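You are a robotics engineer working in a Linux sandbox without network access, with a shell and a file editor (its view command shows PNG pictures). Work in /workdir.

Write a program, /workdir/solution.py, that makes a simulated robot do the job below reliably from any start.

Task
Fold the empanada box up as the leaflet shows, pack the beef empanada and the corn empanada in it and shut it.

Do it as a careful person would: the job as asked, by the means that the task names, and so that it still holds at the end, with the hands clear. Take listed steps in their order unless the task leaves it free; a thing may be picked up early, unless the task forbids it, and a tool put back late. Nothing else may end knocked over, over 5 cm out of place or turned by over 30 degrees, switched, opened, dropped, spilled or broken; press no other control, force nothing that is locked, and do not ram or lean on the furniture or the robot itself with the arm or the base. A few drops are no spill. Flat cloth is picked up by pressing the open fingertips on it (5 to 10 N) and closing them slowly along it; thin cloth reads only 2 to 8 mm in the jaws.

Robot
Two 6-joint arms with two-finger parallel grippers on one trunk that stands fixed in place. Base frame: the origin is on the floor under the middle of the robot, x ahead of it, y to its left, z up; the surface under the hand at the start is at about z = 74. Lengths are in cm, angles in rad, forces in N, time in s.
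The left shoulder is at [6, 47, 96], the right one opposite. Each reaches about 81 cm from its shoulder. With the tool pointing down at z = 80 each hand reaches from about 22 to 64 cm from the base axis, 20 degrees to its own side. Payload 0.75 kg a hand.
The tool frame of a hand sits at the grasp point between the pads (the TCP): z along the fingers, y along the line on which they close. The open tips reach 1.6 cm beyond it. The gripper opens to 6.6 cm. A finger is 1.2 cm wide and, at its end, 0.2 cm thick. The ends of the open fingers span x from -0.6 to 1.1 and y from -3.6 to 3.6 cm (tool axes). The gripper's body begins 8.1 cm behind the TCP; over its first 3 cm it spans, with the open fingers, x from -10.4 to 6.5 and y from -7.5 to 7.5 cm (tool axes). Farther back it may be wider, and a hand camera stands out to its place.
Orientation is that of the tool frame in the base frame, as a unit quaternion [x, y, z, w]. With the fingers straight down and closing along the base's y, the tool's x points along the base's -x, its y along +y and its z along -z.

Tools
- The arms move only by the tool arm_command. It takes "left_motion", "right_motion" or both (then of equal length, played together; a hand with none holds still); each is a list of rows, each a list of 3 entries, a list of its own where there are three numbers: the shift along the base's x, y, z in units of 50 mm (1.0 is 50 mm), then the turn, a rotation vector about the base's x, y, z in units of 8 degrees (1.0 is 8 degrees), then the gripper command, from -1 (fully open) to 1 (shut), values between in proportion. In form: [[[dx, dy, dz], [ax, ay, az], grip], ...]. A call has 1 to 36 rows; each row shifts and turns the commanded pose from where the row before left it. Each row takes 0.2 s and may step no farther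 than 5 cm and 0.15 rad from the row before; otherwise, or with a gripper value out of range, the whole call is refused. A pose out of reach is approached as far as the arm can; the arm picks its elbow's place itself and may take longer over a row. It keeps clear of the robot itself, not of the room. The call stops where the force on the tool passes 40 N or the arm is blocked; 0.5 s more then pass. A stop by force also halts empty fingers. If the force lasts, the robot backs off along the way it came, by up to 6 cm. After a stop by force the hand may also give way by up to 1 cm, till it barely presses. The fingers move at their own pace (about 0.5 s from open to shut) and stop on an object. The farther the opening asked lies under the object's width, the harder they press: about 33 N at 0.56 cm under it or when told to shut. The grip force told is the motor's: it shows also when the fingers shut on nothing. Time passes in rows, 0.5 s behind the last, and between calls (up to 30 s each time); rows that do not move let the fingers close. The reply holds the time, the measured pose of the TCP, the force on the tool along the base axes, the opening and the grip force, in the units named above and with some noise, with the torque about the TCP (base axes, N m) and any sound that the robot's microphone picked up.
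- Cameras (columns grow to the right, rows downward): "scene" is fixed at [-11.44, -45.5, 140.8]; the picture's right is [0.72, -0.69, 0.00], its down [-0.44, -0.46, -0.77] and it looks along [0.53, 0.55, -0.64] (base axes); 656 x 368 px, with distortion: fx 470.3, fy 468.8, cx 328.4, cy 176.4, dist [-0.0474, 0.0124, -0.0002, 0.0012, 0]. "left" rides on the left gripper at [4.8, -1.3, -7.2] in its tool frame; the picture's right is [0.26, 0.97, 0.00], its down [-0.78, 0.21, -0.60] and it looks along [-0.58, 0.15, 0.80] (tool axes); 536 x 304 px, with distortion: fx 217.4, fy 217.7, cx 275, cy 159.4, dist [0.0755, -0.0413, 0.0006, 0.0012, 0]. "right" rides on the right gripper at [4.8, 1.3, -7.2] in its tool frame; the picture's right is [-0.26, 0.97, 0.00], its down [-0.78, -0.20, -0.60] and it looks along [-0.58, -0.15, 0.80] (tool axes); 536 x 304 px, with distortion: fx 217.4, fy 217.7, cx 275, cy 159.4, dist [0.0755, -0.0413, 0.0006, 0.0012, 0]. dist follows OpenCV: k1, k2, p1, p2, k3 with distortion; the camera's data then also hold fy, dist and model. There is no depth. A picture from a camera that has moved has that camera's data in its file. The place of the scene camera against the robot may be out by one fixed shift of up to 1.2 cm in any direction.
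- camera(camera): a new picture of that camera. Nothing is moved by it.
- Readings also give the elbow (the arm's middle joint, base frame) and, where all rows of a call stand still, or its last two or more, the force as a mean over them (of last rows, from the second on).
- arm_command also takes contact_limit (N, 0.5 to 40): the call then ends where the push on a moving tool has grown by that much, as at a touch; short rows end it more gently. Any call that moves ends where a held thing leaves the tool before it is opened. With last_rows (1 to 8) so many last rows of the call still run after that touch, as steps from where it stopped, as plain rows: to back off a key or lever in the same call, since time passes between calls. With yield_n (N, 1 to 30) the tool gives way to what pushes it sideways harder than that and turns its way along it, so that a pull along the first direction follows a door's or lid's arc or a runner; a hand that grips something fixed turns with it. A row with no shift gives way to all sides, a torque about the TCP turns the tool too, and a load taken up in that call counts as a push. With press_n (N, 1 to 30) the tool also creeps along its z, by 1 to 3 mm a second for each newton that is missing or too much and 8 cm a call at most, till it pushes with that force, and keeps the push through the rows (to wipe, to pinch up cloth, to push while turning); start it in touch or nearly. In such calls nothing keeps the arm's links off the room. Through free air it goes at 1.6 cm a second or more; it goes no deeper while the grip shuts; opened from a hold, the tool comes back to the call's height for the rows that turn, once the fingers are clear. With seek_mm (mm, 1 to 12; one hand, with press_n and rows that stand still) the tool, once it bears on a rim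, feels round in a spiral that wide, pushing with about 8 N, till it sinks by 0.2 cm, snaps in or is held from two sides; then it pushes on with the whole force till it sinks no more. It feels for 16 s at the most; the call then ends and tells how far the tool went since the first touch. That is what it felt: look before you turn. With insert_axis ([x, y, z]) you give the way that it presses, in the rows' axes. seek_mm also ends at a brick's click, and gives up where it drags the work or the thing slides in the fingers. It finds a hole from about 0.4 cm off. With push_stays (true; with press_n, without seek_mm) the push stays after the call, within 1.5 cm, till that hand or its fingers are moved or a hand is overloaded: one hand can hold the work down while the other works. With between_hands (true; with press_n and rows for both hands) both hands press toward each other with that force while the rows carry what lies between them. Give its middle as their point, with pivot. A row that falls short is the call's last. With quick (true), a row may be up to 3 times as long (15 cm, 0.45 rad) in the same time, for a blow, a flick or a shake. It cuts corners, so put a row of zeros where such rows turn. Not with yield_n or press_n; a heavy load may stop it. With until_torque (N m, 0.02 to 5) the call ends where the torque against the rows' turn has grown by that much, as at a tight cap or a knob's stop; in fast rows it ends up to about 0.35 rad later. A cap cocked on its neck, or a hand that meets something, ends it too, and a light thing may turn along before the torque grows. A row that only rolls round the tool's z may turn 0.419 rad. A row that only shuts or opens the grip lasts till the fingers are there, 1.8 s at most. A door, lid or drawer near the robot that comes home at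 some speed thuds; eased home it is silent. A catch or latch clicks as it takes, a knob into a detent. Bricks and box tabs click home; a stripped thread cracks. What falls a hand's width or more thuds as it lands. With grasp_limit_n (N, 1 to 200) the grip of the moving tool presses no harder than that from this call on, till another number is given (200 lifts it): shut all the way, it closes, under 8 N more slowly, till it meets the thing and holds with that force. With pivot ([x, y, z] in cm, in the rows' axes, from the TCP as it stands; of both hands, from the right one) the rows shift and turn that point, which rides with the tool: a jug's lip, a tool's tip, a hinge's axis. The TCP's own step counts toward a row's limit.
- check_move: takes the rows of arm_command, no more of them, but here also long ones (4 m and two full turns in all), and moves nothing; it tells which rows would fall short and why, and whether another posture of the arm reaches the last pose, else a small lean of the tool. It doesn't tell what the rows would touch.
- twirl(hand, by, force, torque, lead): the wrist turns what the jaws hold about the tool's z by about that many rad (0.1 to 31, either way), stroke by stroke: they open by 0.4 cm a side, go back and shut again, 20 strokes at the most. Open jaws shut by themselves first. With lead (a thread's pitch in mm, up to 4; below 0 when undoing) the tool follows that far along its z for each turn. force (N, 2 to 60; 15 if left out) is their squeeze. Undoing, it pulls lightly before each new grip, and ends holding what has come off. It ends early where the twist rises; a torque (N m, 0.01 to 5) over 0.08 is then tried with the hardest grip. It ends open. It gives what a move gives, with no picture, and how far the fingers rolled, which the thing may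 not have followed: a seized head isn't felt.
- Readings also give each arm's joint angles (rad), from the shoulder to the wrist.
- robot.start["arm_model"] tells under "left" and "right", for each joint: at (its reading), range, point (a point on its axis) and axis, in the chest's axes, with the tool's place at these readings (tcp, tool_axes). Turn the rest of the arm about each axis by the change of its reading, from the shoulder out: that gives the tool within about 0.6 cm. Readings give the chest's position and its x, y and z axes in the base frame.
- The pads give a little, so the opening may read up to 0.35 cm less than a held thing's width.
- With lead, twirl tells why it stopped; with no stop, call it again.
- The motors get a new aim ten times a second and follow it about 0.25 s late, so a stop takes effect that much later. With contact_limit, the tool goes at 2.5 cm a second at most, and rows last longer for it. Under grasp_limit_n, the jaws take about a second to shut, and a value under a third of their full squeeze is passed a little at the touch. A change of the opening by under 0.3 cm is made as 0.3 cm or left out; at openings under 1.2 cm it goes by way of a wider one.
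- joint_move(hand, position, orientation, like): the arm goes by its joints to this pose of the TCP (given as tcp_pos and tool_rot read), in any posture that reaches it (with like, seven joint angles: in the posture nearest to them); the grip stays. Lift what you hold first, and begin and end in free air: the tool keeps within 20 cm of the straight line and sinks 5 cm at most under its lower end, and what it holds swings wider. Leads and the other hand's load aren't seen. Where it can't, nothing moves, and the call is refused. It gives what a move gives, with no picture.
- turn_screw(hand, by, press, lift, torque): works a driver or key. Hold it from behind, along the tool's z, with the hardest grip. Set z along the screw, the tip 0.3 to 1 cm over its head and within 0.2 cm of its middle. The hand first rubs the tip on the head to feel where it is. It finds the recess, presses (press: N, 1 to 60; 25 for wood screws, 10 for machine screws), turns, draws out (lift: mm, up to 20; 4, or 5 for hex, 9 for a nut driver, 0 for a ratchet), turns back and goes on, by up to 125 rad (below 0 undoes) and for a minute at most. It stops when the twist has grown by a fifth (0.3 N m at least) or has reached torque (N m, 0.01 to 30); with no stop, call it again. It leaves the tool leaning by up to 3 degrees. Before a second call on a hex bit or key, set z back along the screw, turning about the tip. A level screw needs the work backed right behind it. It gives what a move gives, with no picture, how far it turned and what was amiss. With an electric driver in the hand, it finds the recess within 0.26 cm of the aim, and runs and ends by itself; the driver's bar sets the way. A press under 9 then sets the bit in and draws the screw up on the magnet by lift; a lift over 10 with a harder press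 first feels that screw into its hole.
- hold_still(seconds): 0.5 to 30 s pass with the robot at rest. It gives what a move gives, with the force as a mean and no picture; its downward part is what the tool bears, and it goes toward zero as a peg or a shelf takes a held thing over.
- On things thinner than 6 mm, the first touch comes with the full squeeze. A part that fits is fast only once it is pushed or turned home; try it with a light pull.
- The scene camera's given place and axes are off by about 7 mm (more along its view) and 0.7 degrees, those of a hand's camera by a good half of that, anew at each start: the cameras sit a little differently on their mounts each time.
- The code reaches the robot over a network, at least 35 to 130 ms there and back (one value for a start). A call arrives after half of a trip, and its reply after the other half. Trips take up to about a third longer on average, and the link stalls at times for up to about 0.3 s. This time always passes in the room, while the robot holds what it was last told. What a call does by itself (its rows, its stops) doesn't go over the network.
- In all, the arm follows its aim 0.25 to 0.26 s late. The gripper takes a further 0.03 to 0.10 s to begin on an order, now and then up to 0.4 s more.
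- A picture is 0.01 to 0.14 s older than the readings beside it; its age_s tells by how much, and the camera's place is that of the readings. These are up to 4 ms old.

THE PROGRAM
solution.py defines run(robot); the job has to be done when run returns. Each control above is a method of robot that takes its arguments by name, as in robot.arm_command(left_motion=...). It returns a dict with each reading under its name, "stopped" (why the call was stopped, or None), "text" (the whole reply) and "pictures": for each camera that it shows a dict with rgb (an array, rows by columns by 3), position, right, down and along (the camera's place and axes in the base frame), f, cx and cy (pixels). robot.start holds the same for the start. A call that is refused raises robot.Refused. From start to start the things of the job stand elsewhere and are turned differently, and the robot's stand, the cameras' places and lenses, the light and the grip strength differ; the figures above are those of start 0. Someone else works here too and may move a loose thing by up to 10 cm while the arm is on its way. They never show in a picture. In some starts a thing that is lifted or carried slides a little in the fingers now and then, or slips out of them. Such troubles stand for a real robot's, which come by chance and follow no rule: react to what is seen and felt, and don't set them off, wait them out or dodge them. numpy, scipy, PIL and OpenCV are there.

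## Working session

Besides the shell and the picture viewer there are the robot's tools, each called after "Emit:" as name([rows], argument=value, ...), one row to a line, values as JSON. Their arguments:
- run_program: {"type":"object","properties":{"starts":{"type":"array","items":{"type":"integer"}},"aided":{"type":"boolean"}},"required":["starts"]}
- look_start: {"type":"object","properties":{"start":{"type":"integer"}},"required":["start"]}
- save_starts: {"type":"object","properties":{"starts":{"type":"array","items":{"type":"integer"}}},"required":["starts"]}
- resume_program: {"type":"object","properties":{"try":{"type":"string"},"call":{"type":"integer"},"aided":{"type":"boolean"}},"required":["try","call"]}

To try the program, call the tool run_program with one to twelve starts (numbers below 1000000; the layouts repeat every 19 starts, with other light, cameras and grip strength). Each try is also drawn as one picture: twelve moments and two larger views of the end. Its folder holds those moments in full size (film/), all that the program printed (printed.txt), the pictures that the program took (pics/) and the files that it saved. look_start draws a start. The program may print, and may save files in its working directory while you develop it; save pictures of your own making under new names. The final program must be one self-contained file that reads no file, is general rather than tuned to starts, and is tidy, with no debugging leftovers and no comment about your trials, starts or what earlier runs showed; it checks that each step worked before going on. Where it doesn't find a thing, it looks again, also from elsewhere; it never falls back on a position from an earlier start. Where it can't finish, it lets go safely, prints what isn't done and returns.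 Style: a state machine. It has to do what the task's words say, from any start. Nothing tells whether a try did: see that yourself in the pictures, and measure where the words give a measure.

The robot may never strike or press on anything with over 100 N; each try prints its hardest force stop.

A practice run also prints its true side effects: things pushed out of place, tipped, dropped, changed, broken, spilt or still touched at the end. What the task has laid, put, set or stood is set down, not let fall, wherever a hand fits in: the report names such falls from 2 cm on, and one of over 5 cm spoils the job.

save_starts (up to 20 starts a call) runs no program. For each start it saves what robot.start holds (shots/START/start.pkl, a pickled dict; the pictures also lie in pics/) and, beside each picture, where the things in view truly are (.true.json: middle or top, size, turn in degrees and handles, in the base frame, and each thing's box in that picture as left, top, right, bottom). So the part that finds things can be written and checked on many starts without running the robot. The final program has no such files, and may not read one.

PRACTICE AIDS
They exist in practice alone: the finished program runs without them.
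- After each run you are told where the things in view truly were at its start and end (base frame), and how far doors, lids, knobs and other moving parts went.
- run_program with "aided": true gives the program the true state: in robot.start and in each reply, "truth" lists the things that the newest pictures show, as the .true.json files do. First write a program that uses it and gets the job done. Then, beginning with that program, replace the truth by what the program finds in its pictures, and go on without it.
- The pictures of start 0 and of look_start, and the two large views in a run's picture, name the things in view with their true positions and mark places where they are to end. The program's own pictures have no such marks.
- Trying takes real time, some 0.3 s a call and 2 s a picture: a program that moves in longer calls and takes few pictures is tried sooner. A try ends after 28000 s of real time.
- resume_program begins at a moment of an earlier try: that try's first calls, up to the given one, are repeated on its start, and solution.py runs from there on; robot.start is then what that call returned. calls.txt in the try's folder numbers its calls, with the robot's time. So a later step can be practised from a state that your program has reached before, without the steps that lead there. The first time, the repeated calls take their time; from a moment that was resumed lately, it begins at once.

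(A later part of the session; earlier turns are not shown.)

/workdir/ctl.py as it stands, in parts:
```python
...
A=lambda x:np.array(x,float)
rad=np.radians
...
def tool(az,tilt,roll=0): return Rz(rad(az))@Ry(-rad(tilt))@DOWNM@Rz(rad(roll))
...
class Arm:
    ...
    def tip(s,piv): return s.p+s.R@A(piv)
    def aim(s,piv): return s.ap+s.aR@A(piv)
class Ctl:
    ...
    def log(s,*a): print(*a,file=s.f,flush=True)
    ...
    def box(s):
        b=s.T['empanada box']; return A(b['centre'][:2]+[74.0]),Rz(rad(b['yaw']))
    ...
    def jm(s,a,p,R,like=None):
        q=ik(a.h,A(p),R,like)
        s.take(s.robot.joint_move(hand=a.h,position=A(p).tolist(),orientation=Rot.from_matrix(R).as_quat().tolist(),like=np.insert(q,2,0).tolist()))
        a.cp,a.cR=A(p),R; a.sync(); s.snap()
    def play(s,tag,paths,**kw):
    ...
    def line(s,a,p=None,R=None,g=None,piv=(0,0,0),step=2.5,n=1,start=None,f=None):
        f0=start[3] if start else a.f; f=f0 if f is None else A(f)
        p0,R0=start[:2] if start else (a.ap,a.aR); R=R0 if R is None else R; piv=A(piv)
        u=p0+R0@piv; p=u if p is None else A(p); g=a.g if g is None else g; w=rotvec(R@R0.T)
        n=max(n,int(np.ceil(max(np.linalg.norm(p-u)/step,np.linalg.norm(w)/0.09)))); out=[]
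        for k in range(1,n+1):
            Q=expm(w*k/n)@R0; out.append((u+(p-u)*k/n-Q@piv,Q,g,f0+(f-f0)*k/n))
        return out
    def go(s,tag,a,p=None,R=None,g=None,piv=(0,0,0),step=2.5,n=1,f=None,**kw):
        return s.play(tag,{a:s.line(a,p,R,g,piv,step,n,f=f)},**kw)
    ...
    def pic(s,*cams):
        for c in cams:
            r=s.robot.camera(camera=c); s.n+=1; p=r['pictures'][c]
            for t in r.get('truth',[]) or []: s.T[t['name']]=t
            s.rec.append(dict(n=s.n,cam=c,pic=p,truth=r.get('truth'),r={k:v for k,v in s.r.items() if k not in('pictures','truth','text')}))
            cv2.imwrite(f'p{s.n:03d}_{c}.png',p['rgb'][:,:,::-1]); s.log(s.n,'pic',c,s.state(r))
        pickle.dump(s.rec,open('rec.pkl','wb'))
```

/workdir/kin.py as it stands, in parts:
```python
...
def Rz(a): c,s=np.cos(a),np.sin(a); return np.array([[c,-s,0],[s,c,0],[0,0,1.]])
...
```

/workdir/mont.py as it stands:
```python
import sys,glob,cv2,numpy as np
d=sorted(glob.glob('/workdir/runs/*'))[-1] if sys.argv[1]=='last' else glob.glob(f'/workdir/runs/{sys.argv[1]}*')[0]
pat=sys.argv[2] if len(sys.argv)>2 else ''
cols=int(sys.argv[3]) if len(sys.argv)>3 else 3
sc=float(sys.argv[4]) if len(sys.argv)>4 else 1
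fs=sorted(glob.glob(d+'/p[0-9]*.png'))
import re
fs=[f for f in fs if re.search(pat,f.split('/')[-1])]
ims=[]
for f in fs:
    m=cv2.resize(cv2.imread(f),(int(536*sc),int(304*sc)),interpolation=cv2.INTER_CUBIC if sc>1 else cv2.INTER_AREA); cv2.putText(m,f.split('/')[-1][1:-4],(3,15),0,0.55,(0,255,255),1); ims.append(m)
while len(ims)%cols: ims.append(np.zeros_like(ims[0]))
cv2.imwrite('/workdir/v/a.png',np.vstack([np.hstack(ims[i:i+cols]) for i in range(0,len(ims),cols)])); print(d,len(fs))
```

```bash
cd /workdir
cat > solution.py <<'E'
import sys; sys.path.insert(0,'/workdir')
from ctl import *
def run(robot):
    d=Ctl(robot); c,B=d.box(); yaw=d.T['empanada box']['yaw']; L,R=d.L,d.Rr
    P=lambda x,y,z:c+B@A([x,y,z]); TIP=(0,0,1.6); LOW=(0,-3.3,1.6); R.at=A(LOW)
    az=yaw-90; up=A([0,0,1]); u=-B[:,1]; x=-1; W=3.6; C=P(x,26.45,0)
    d.jm(L,P(x,15,12),tool(az+180,30,0)); d.jm(R,P(x,29,12),tool(az,25,90))
    d.go('L above',L,P(x,18,2),g=-1,piv=TIP)
    d.go('L down',L,P(x,18,0.4),piv=TIP,step=0.7)
    d.go('L press',L,f=(0,0,-22),n=3)
    push=9
    d.go('R above',R,C-u*(W+1.3)+2*up,tool(az,20,90),-1,piv=LOW,f=(0,0,0))
    d.go('R down',R,C-u*(W+1.3)-0.1*up,piv=LOW,step=0.7)
    z=R.tip(LOW)[2]-74; d.log('z',z); C=C+z*up
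    d.go('R light',R,C-u*(W+1.3),piv=LOW,step=0.7)
    d.go('R in',R,C-u*(W-0.7),piv=LOW,step=0.3)
    s=(R.tip(LOW)-C)@u+W; d.log('s',s); C=C+s*u
    d.play('push',{R:d.line(R,C-u*W,piv=LOW,n=4,f=u*push),L:d.line(L,n=4,f=-u*push*0.5-22*up)})
    d.pic('right')
    def arc(a0,a1,n,Rt,along,normal,off=0):
        out=[]
        for t in rad(np.linspace(a0,a1,n+1)[1:]):
            e=-u*np.cos(t)+up*np.sin(t); m=u*np.sin(t)+up*np.cos(t)
            out.append((C+W*e+off*Rt[:,2]-Rt@A(LOW),Rt,-1,-e*along+m*normal*min(1,t/0.2)))
        return out
    d.play('lift',{R:arc(0,20,4,R.aR,push,3)})
    d.play('lift',{R:arc(20,35,3,R.aR,push,3)})
    d.go('rel',R,n=4,f=(0,0,0))
    d.go('R back',R,R.aim(LOW)-1.5*u,piv=LOW)
    d.pic('right')
    a0=d.T['empanada box lid flap']['now']; Rt=tool(az,35,90)
    d.go('under',R,C-u*(W+1)+0.2*up,Rt,piv=LOW,step=1)
    p=arc(a0,a0,1,Rt,0,0,off=0.9)[0]
    d.go('under',R,p[0],step=0.5)
    for a1 in (60,90,110,130,150):
        d.play(f'fold{a1}',{R:arc(a0,a1,6,Rt,1,2,off=0.9)})
        if a1 in(90,130): d.pic('right')
        d.play('back',{R:arc(a1,a1-45,5,Rt,0,0,off=0.9)}); a0=a1-45
    d.pic('right')
    d.go('wait',R,n=36)
    d.go('wait',R,n=36)
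E
```

```text
(no output)
```

Emit:
run_program(starts=[8], aided=true)

```text
start 8: the program ran to its end; ended at 54 s after 33 calls; force stops 1, the hardest at 46 N; side effects: none; picture: runs/012_start8/film.png
truly, at the start (base frame, cm): empanada box middle [32.3, 15.6, 74.1], turned 173.0 degrees; beef empanada middle [40.8, -30.0, 76.1], turned -97.0 degrees; empanada box inside top [32.3, 15.5, 74.3], turned 173.0 degrees; corn empanada middle [31.1, -27.6, 76.1], turned -112.0 degrees; serving board middle [35.9, -28.8, 74.4], turned -104.0 degrees; empanada box back wall middle [31.1, 5.8, 74.1], turned to -0.0 degrees (shut 90.0, open 0.0); empanada box lid middle [29.9, -3.5, 74.1], turned to 0.0 degrees (shut 90.0, open 0.0); empanada box right back ear middle [20.8, 7.2, 74.1], turned to 0.0 degrees (shut 90.0, open 0.0); empanada box right lid wing middle [20.5, -2.6, 74.1], turned to 0.0 degrees (shut 90.0, open 0.0); empanada box left back ear middle [41.4, 4.6, 74.1], turned to 0.0 degrees (shut 90.0, open 0.0); empanada box left lid wing middle [39.2, -5.0, 74.1], turned to 0.0 degrees (shut 90.0, open 0.0); empanada box lid flap middle [28.7, -12.4, 74.1], turned to 0.0 degrees (shut 90.0, open 0.0); empanada box right side middle [22.0, 17.0, 74.1], turned to 0.0 degrees (shut 90.0, open 0.0); empanada box left side middle [42.7, 14.3, 74.1], turned to 0.0 degrees (shut 90.0, open 0.0); empanada box front wall middle [33.6, 25.5, 74.1], turned to -0.0 degrees (shut 90.0, open 0.0); empanada box right front ear middle [23.3, 27.1, 74.1], turned to -0.0 degrees (shut 90.0, open 0.0)
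truly, at the end (base frame, cm): empanada box middle [33.7, 16.6, 74.2], turned 175.0 degrees; beef empanada middle [40.8, -30.0, 76.1], turned -97.0 degrees; empanada box inside top [33.6, 16.5, 74.3], turned 175.0 degrees; corn empanada middle [31.1, -27.6, 76.1], turned -112.0 degrees; empanada box lid middle [31.9, -2.6, 74.2], turned to 0.0 degrees (shut 90.0, open 0.0); empanada box lid flap middle [31.2, -10.5, 75.8], turned to 65.0 degrees (shut 90.0, open 0.0); empanada box back wall middle [32.8, 6.7, 74.2], turned to -0.0 degrees (shut 90.0, open 0.0); empanada box right lid wing middle [22.5, -2.1, 74.2], turned to 0.1 degrees (shut 90.0, open 0.0); empanada box left lid wing middle [41.3, -3.7, 74.2], turned to 0.2 degrees (shut 90.0, open 0.0); empanada box right back ear middle [22.4, 7.7, 74.2], turned to 0.0 degrees (shut 90.0, open 0.0); empanada box left back ear middle [43.1, 5.9, 74.2], turned to 0.0 degrees (shut 90.0, open 0.0); empanada box right side middle [23.3, 17.6, 74.2], turned to 0.0 degrees (shut 90.0, open 0.0); empanada box left side middle [44.0, 15.7, 74.2], turned to 0.0 degrees (shut 90.0, open 0.0); serving board middle [35.9, -28.8, 74.4], turned -104.0 degrees; empanada box front wall middle [34.5, 26.5, 74.2], turned to 0.0 degrees (shut 90.0, open 0.0); empanada box right front ear middle [24.2, 27.7, 74.2], turned to 0.0 degrees (shut 90.0, open 0.0)
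truly, parts that move: empanada box back wall turns from 90 (shut) to 0 (open) degrees: -0 at the start, -0.1 to -0 on the way, -0 at the end; empanada box lid turns from 90 (shut) to 0 (open) degrees: 0 at the start, 0 to 0 on the way, 0 at the end; empanada box right back ear turns from 90 (shut) to 0 (open) degrees: 0 at the start, 0 to 0 on the way, 0 at the end; empanada box right lid wing turns from 90 (shut) to 0 (open) degrees: 0 at the start, 0 to 0.1 on the way, 0.1 at the end; empanada box left back ear turns from 90 (shut) to 0 (open) degrees: 0 at the start, 0 to 0 on the way, 0 at the end; empanada box left lid wing turns from 90 (shut) to 0 (open) degrees: 0 at the start, 0 to 0.2 on the way, 0.2 at the end; empanada box lid flap turns from 90 (shut) to 0 (open) degrees: 0 at the start, 0 to 120.5 on the way, 65 at the end; empanada box right side turns from 90 (shut) to 0 (open) degrees: 0 at the start, 0 to 0 on the way, 0 at the end
```

```bash
cd /workdir; cat $(ls -d runs/* | tail -1)/log.txt; python3 mont.py last '' 3
```

```text
3 L above |l e[0.01, -0.08, -0.01] 0.1 F[-2, 4, 3] | box [32.3, 15.6, 74.1] y173 t0 
4 L down |l e[-0.11, 0.2, -0.47] 0.6 F[-3, 5, 7] | box [32.4, 15.4, 74.2] y173 t0 
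5 L press |l e[-0.16, 0.25, -0.4] 0.5 F[1, 1, 25] | box [32.4, 15.4, 74.2] y173 t0 
6 R above |r e[-0.02, -0.01, -0.14] 0.5 F[-3, -4, 2] | box [32.4, 15.4, 74.2] y173 t0 
7 R down |r e[0.0, -0.15, -0.22] 0.5 F[-2, -1, 7] | box [32.4, 15.4, 74.2] y173 t0 
z 0.10418349348164213
8 R light |r e[-0.03, -0.15, -0.09] 0.7 F[2, 2, -3] | box [32.4, 15.4, 74.2] y173 t0 
9 R in |r e[-0.05, 0.68, -0.0] 0.7 F[-4, -10, 7] | box [32.4, 15.4, 74.2] y173 t0 
s 0.0010177397908286423
10 push |r e[-0.11, -0.0, -0.04] 0.5 F[1, -8, 2] |l e[-0.17, 0.23, -0.39] 0.7 F[2, 7, 26] | box [32.4, 15.4, 74.2] y173 t0 
11 pic right box [32.4, 15.4, 74.2] y173 t0 
12 lift |r e[-0.07, 0.07, 0.4] 1.0 F[-1, -13, -4] | box [32.4, 15.4, 74.2] y173 t0 Flap=12
13 lift |r e[-0.04, 0.19, 0.35] 1.0 F[-2, -14, -2] | box [32.4, 15.4, 74.2] y173 t0 Flap=27
14 rel |r e[-0.05, -0.14, -0.13] 0.4 F[0, 1, -4] | box [32.4, 15.4, 74.2] y173 t0 Flap=8
15 R back |r e[-0.04, -0.04, -0.06] 0.4 F[3, 3, -2] | box [32.4, 15.4, 74.2] y173 t0 Flap=8
16 pic right box [32.4, 15.4, 74.2] y173 t0 Flap=8
17 under |r e[0.21, 0.03, -0.01] 0.9 F[0, 1, 2] | box [32.4, 15.4, 74.2] y173 t0 Flap=8
18 under |r e[-0.18, 0.68, -0.07] 0.7 F[-6, -13, 11] | box [32.4, 15.4, 74.2] y173 t0 Flap=14
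19 fold60 |r e[-0.21, 0.42, 0.35] 0.5 F[1, -6, -5] | box [32.4, 15.4, 74.2] y173 t0 Flap=63
20 back |r e[0.14, -0.14, -0.09] 0.3 F[0, 2, 2] | box [32.4, 15.4, 74.2] y173 t0 Flap=29
21 fold90 |r e[0.13, 0.2, 0.24] 0.3 F[-2, -6, 2] | box [32.4, 15.4, 74.2] y173 t0 Flap=107
22 pic right box [32.4, 15.4, 74.2] y173 t0 Flap=108
23 back |r e[0.2, -0.02, 0.02] 0.1 F[0, 1, 2] | box [32.4, 15.4, 74.2] y173 t0 Flap=55
24 fold110 |r e[0.02, 0.72, 0.0] 0.6 F[-11, -26, 13] | box [32.3, 15.4, 74.2] y173 t0 Flap=118
25 back |r e[0.02, -0.01, -0.05] 0.3 F[3, 3, -3] | box [32.3, 15.4, 74.2] y173 t0 Flap=81
26 fold130 |r e[-0.55, 1.39, -0.5] 0.4 F[3, 0, -1] | box [32.6, 15.8, 74.2] y174 t0 Flap=120 stopped in row 6 (right hand): the force on the tool passed its limit at 46 N (the readings are from after the stop) (hand on the other arm); the commanded pose is now the measured one
27 pic right box [32.6, 15.8, 74.2] y174 t0 Flap=120
28 back |r e[-0.34, -0.18, -0.93] 1.4 F[3, 3, -2] | box [32.7, 15.8, 74.2] y174 t0 Flap=94
29 fold150 |r e[-1.64, 0.68, -1.9] 2.7 F[-8, -29, 22] | box [33.8, 16.9, 74.2] y175 t0 Flap=65
30 back |r e[-0.18, -0.13, -0.82] 0.9 F[2, 4, -2] | box [33.7, 16.6, 74.2] y175 t0 Flap=65
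31 pic right box [33.7, 16.6, 74.2] y175 t0 Flap=65
32 wait |r e[-0.15, -0.09, -0.87] 0.9 F[2, 3, -2] | box [33.7, 16.6, 74.2] y175 t0 Flap=65
33 wait |r e[-0.13, -0.06, -0.92] 0.9 F[1, 2, -2] | box [33.7, 16.6, 74.2] y175 t0 Flap=65
/workdir/runs/012_start8 5
```

```bash
cd /workdir; cat > solution.py <<'E'
import sys; sys.path.insert(0,'/workdir')
from ctl import *
def run(robot):
    d=Ctl(robot,('012',23)); c,B=d.box(); yaw=d.T['empanada box']['yaw']; L,R=d.L,d.Rr
    P=lambda x,y,z:c+B@A([x,y,z]); TIP=(0,0,1.6); LOW=(0,-3.3,1.6); R.at=A(LOW)
    az=yaw-90; up=A([0,0,1]); u=-B[:,1]; x=-1; W=3.6; C=P(x,26.45,0.25); Rt=tool(az,35,90)
    d.quiet=True
    d.go('L rel',L,f=(0,0,0),n=2); d.go('L up',L,P(x,13.5,3),tool(az+180,42,0),piv=TIP)
    d.go('L down',L,P(x,13.5,0.7),piv=TIP,step=0.7)
    d.go('L press',L,f=(0,0,-15),n=3)
    d.quiet=False
    def arc(a0,a1,n,normal,r=2.6):
        out=[]
        for t in rad(np.linspace(a0,a1,n+1)[1:]):
            e=-u*np.cos(t)+up*np.sin(t); m=u*np.sin(t)+up*np.cos(t)
            out.append((C+r*e-0.2*m-Rt@A(LOW),Rt,-1,m*normal))
        return out
    a0=45
    for a1,hold in ((105,0),(105,30),(105,0),(105,0),(125,0),(145,0),(160,0),(175,0),(190,0)):
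        d.play(f'fold{a1}',{R:arc(a0,a1,8,1)})
        if hold: d.go('wait',R,n=100)
        if a1 in(145,175): d.pic('right')
        d.play('back',{R:arc(a1,45,8,0)})
    d.pic('right')
    d.go('wait',R,n=36)
E
```

```text
(no output)
```

Emit:
resume_program(try="012_start8", call=23, aided=true)

```text
start 8: the program ran to its end; ended at 102 s after 29 calls; force stops 0; side effects: ebox lid is still touched; picture: runs/013_start8/film.png
truly, at the start (base frame, cm): empanada box middle [32.3, 15.6, 74.1], turned 173.0 degrees; beef empanada middle [40.8, -30.0, 76.1], turned -97.0 degrees; empanada box inside top [32.3, 15.5, 74.3], turned 173.0 degrees; corn empanada middle [31.1, -27.6, 76.1], turned -112.0 degrees; serving board middle [35.9, -28.8, 74.4], turned -104.0 degrees; empanada box back wall middle [31.1, 5.8, 74.1], turned to -0.0 degrees (shut 90.0, open 0.0); empanada box lid middle [29.9, -3.5, 74.1], turned to 0.0 degrees (shut 90.0, open 0.0); empanada box right back ear middle [20.8, 7.2, 74.1], turned to 0.0 degrees (shut 90.0, open 0.0); empanada box right lid wing middle [20.5, -2.6, 74.1], turned to 0.0 degrees (shut 90.0, open 0.0); empanada box left back ear middle [41.4, 4.6, 74.1], turned to 0.0 degrees (shut 90.0, open 0.0); empanada box left lid wing middle [39.2, -5.0, 74.1], turned to 0.0 degrees (shut 90.0, open 0.0); empanada box lid flap middle [28.7, -12.4, 74.1], turned to 0.0 degrees (shut 90.0, open 0.0); empanada box right side middle [22.0, 17.0, 74.1], turned to 0.0 degrees (shut 90.0, open 0.0); empanada box left side middle [42.7, 14.3, 74.1], turned to 0.0 degrees (shut 90.0, open 0.0); empanada box front wall middle [33.6, 25.5, 74.1], turned to -0.0 degrees (shut 90.0, open 0.0); empanada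 box right front ear middle [23.3, 27.1, 74.1], turned to -0.0 degrees (shut 90.0, open 0.0)
truly, at the end (base frame, cm): empanada box middle [32.4, 15.4, 74.2], turned 173.0 degrees; beef empanada middle [40.8, -30.0, 76.1], turned -97.0 degrees; empanada box inside top [32.4, 15.2, 74.3], turned 173.0 degrees; corn empanada middle [31.1, -27.6, 76.1], turned -112.0 degrees; empanada box lid flap middle [29.1, -10.8, 76.0], turned to 92.5 degrees (shut 90.0, open 0.0); empanada box back wall middle [31.2, 5.6, 74.1], turned to -0.0 degrees (shut 90.0, open 0.0); empanada box lid middle [30.0, -3.8, 74.1], turned to 0.1 degrees (shut 90.0, open 0.0); empanada box left back ear middle [41.5, 4.3, 74.2], turned to 0.0 degrees (shut 90.0, open 0.0); empanada box left lid wing middle [39.3, -5.2, 74.2], turned to 0.1 degrees (shut 90.0, open 0.0); empanada box right back ear middle [20.8, 6.9, 74.2], turned to -0.0 degrees (shut 90.0, open 0.0); empanada box right lid wing middle [20.6, -2.9, 74.2], turned to 0.2 degrees (shut 90.0, open 0.0); empanada box left side middle [42.7, 14.1, 74.2], turned to 0.0 degrees (shut 90.0, open 0.0); empanada box right side middle [22.0, 16.7, 74.2], turned to 0.0 degrees (shut 90.0, open 0.0); serving board middle [35.9, -28.8, 74.4], turned -104.0 degrees; empanada box front wall middle [33.6, 25.3, 74.2], turned to 0.0 degrees (shut 90.0, open 0.0); empanada box left front ear middle [43.9, 24.2, 74.2], turned to 0.0 degrees (shut 90.0, open 0.0)
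truly, parts that move: empanada box back wall turns from 90 (shut) to 0 (open) degrees: -0 at the start, -0.1 to -0 on the way, -0 at the end; empanada box lid turns from 90 (shut) to 0 (open) degrees: 0 at the start, 0 to 0.1 on the way, 0.1 at the end; empanada box right back ear turns from 90 (shut) to 0 (open) degrees: 0 at the start, 0 to 0 on the way, -0 at the end; empanada box right lid wing turns from 90 (shut) to 0 (open) degrees: 0 at the start, 0 to 0.2 on the way, 0.2 at the end; empanada box left back ear turns from 90 (shut) to 0 (open) degrees: 0 at the start, 0 to 0 on the way, 0 at the end; empanada box left lid wing turns from 90 (shut) to 0 (open) degrees: 0 at the start, 0 to 0.1 on the way, 0.1 at the end; empanada box lid flap turns from 90 (shut) to 0 (open) degrees: 0 at the start, 0 to 172 on the way, 92.5 at the end; empanada box right side turns from 90 (shut) to 0 (open) degrees: 0 at the start, 0 to 0 on the way, 0 at the end
```

```bash
cd /workdir; cat $(ls -d runs/* | tail -1)/log.txt; python3 mont.py last '' 3; tail -3 $(ls -d runs/* | tail -1)/calls.txt
```

```text
28 fold105 |r e[0.15, 0.22, 0.12] 0.3 F[-3, -6, 2] | box [32.4, 15.4, 74.2] y173 t0 Flap=101
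29 back |r e[0.16, -0.12, 0.05] 0.3 F[-1, 0, 1] | box [32.4, 15.4, 74.2] y173 t0 Flap=54
30 fold105 |r e[0.07, 0.26, 0.21] 0.5 F[-3, -6, 2] | box [32.4, 15.4, 74.2] y173 t0 Flap=100
31 wait |r e[0.04, 0.11, 0.19] 0.4 F[-2, -5, 1] | box [32.4, 15.4, 74.2] y173 t0 Flap=102
32 wait |r e[0.04, 0.05, 0.21] 0.4 F[-2, -5, 0] | box [32.4, 15.4, 74.2] y173 t0 Flap=104
33 wait |r e[0.03, 0.02, 0.21] 0.4 F[-1, -4, 0] | box [32.4, 15.4, 74.2] y173 t0 Flap=104
34 back |r e[0.07, 0.03, 0.03] 0.3 F[0, 0, 2] | box [32.4, 15.4, 74.2] y173 t0 Flap=60
35 fold105 |r e[-0.06, 0.11, 0.04] 0.4 F[-3, -6, 3] | box [32.4, 15.4, 74.2] y173 t0 Flap=102
36 back |r e[0.2, -0.16, 0.03] 0.4 F[0, 0, 2] | box [32.4, 15.4, 74.2] y173 t0 Flap=60
37 fold105 |r e[0.05, 0.16, 0.15] 0.4 F[-3, -6, 1] | box [32.4, 15.4, 74.2] y173 t0 Flap=102
38 back |r e[0.07, 0.02, 0.09] 0.5 F[1, 2, 2] | box [32.4, 15.4, 74.2] y173 t0 Flap=60
39 fold125 |r e[-0.08, 0.2, 0.1] 0.3 F[-3, -6, 4] | box [32.4, 15.4, 74.2] y173 t0 Flap=120
40 back |r e[0.07, -0.1, -0.06] 0.4 F[0, 1, 2] | box [32.4, 15.4, 74.2] y173 t0 Flap=63
41 fold145 |r e[-0.18, 0.17, 0.04] 0.1 F[-3, -6, 5] | box [32.4, 15.4, 74.2] y173 t0 Flap=140
42 pic right box [32.4, 15.4, 74.2] y173 t0 Flap=140
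43 back |r e[0.01, -0.02, -0.01] 0.4 F[0, 1, 2] | box [32.4, 15.4, 74.2] y173 t0 Flap=71
44 fold160 |r e[-0.13, 0.15, -0.07] 0.4 F[-2, -5, 4] | box [32.4, 15.4, 74.2] y173 t0 Flap=153
45 back |r e[0.13, 0.07, 0.08] 0.6 F[0, 1, 1] | box [32.4, 15.4, 74.2] y173 t0 Flap=77
46 fold175 |r e[-0.1, 0.04, 0.01] 0.4 F[-3, -6, 7] | box [32.4, 15.4, 74.2] y173 t0 Flap=172
47 pic right box [32.4, 15.4, 74.2] y173 t0 Flap=172
48 back |r e[0.01, -0.06, 0.02] 0.2 F[1, 0, 2] | box [32.4, 15.4, 74.2] y173 t0 Flap=88
49 fold190 |r e[-0.02, -0.14, -0.65] 0.8 F[-8, -14, 20] | box [32.4, 15.4, 74.2] y173 t0 Flap=172
50 back |r e[0.11, -0.08, -0.03] 0.5 F[1, 1, 2] | box [32.4, 15.4, 74.2] y173 t0 Flap=93
51 pic right box [32.4, 15.4, 74.2] y173 t0 Flap=93
52 wait |r e[0.17, 0.07, 0.13] 0.6 F[0, 0, 1] | box [32.4, 15.4, 74.2] y173 t0 Flap=92
/workdir/runs/013_start8 3
50 94.3 s arm_command
51 94.3 s camera
52 102.1 s arm_command
```

```bash
cd /workdir
python3 mont.py 006_start7 '10[0-9]_left|11[0-9]_left|12._right|13._right' 4 0.8; ls runs/006_start7/*.png | tail -22 | xargs -n1 basename | tr '\n' ' '
```

```text
/workdir/runs/006_start7 14
p005_right.png p037_left.png p038_right.png p070_left.png p071_right.png p102_left.png p103_scene.png p105_left.png p107_left.png p109_left.png p110_scene.png p112_left.png p114_left.png p116_left.png p117_scene.png p119_left.png p122_right.png p124_right.png p126_right.png p128_right.png p130_right.png p132_right.png 
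```

View /workdir/v/a.png

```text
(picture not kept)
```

```bash
cd /workdir; cat > vis0.py <<'E'
import numpy as np, cv2, pickle, json, glob
from kin import *
A=lambda x:np.array(x,float)
def camR(p):
    R=np.c_[p['right'],p['down'],p['along']]; u,_,v=np.linalg.svd(R); return u@v
def project(p,X,R=None,t=None):
    R=camR(p) if R is None else R; t=A(p['position']) if t is None else t
    c=(X-t)@R; z=np.maximum(c[...,2],1e-3); x=c[...,0]/z; y=c[...,1]/z; r=x*x+y*y; k1,k2,p1,p2,k3=p['dist']
    f=1+r*(k1+r*(k2+r*k3)); uv=np.stack([p['cx']+p['f']*(x*f+2*p1*x*y+p2*(r+2*x*x)),p['cy']+p['fy']*(y*f+p1*(r+2*y*y)+2*p2*x*y)],-1)
    uv[(r>2.3)|(c[...,2]<0.5)]=-1e4
    return uv
REF={'lid flap':(0,28.26),'lid':(0,19.3),'back wall':(0,9.92),'front wall':(0,-9.92),'left side':(-10.42,0),'right side':(10.42,0),'inner wall':(0,-15.07),'wall top':(0,-12.5),'left front ear':(-10.39,-10.18),'right front ear':(10.39,-10.18),'left back ear':(-10.39,9.85),'right back ear':(10.39,9.85),'left lid wing':(-9.42,19.6),'right lid wing':(9.42,19.6)}
def truepose(things):
    T={t['name']:t for t in things}; a=[(0,0)];b=[T['empanada box']['centre'][:2]]
    for k,v in REF.items():
        if 'empanada box '+k in T: a.append(v); b.append(T['empanada box '+k]['centre'][:2])
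    a,b=A(a),A(b); a0,b0=a-a.mean(0),b-b.mean(0); y=np.arctan2((a0[:,0]*b0[:,1]-a0[:,1]*b0[:,0]).sum(),(a0*b0).sum())
    return np.r_[b.mean(0)-Rz(y)[:2,:2]@a.mean(0),74],y
def startthings(i):
    return [t for f in glob.glob(f'/workdir/shots/{i}/pics/*.true.json') for t in json.load(open(f))['things']]
E
cat > t1.py <<'E'
from vis0 import *
S=30; xs=np.arange(-16,16,1/S); ys=np.arange(-21,33,1/S); X,Y=np.meshgrid(xs,ys); G=np.stack([X,Y,np.full_like(X,0.3)],-1)
ims=[]
for i in (13,10,7,0,1,9,15,18,3,5):
    s=pickle.load(open(f'shots/{i}/start.pkl','rb')); c,y=truepose(startthings(i)); p=s['pictures']['scene']
    uv=project(p,G@Rz(y).T+c).astype(np.float32); ims.append(cv2.remap(p['rgb'],uv[...,0],uv[...,1],cv2.INTER_CUBIC).astype(np.float32))
def feat(m):
    l=np.log(m+5); g=l[...,1]-0.6*l[...,0]-0.4*l[...,2]; a=np.median(g[500:800,350:600]); return cv2.GaussianBlur(np.clip((g-a)/0.08,0,1),(0,0),3)
ref=feat(ims[0]); acc=[];Ws=[]
for m in ims:
    W=np.eye(3,dtype=np.float32)
    for sg in (15,4):
        _,W=cv2.findTransformECC(cv2.GaussianBlur(ref,(0,0),sg),cv2.GaussianBlur(feat(m),(0,0),sg),W,cv2.MOTION_HOMOGRAPHY,(3,40,1e-5),((m.min(-1)>60)*255).astype(np.uint8),1)
    Ws.append(W/W[2,2])
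Wm=np.linalg.inv(np.mean(Ws,0))
for m,W in zip(ims,Ws):
    w=cv2.warpPerspective(m,W@Wm,m.shape[1::-1],flags=cv2.INTER_LINEAR|cv2.WARP_INVERSE_MAP); acc.append(w/np.median(w[500:800,350:600],(0,1))*170)
o=np.median(acc,0); o=np.clip((o-165)*3+150,0,255).astype(np.uint8)[:,:,::-1].copy(); np.save('v/templ.npy',o)
o=np.ascontiguousarray(o.transpose(1,0,2))
for x in range(-15,16):
    for y in range(-20,33): cv2.circle(o,(int((y+21)*S),int((x+16)*S)),2 if x%5==0 and y%5==0 else 1,(0,0,255),-1)
for y in range(-20,33,5): cv2.putText(o,str(y),(int((y+21)*S)-8,14),0,0.5,(0,0,255))
for x in range(-15,16,5): cv2.putText(o,str(x),(0,int((x+16)*S)+4),0,0.5,(0,0,255))
cv2.imwrite('v/a.png',o)
E
python3 t1.py
```

```text
(no output)
```

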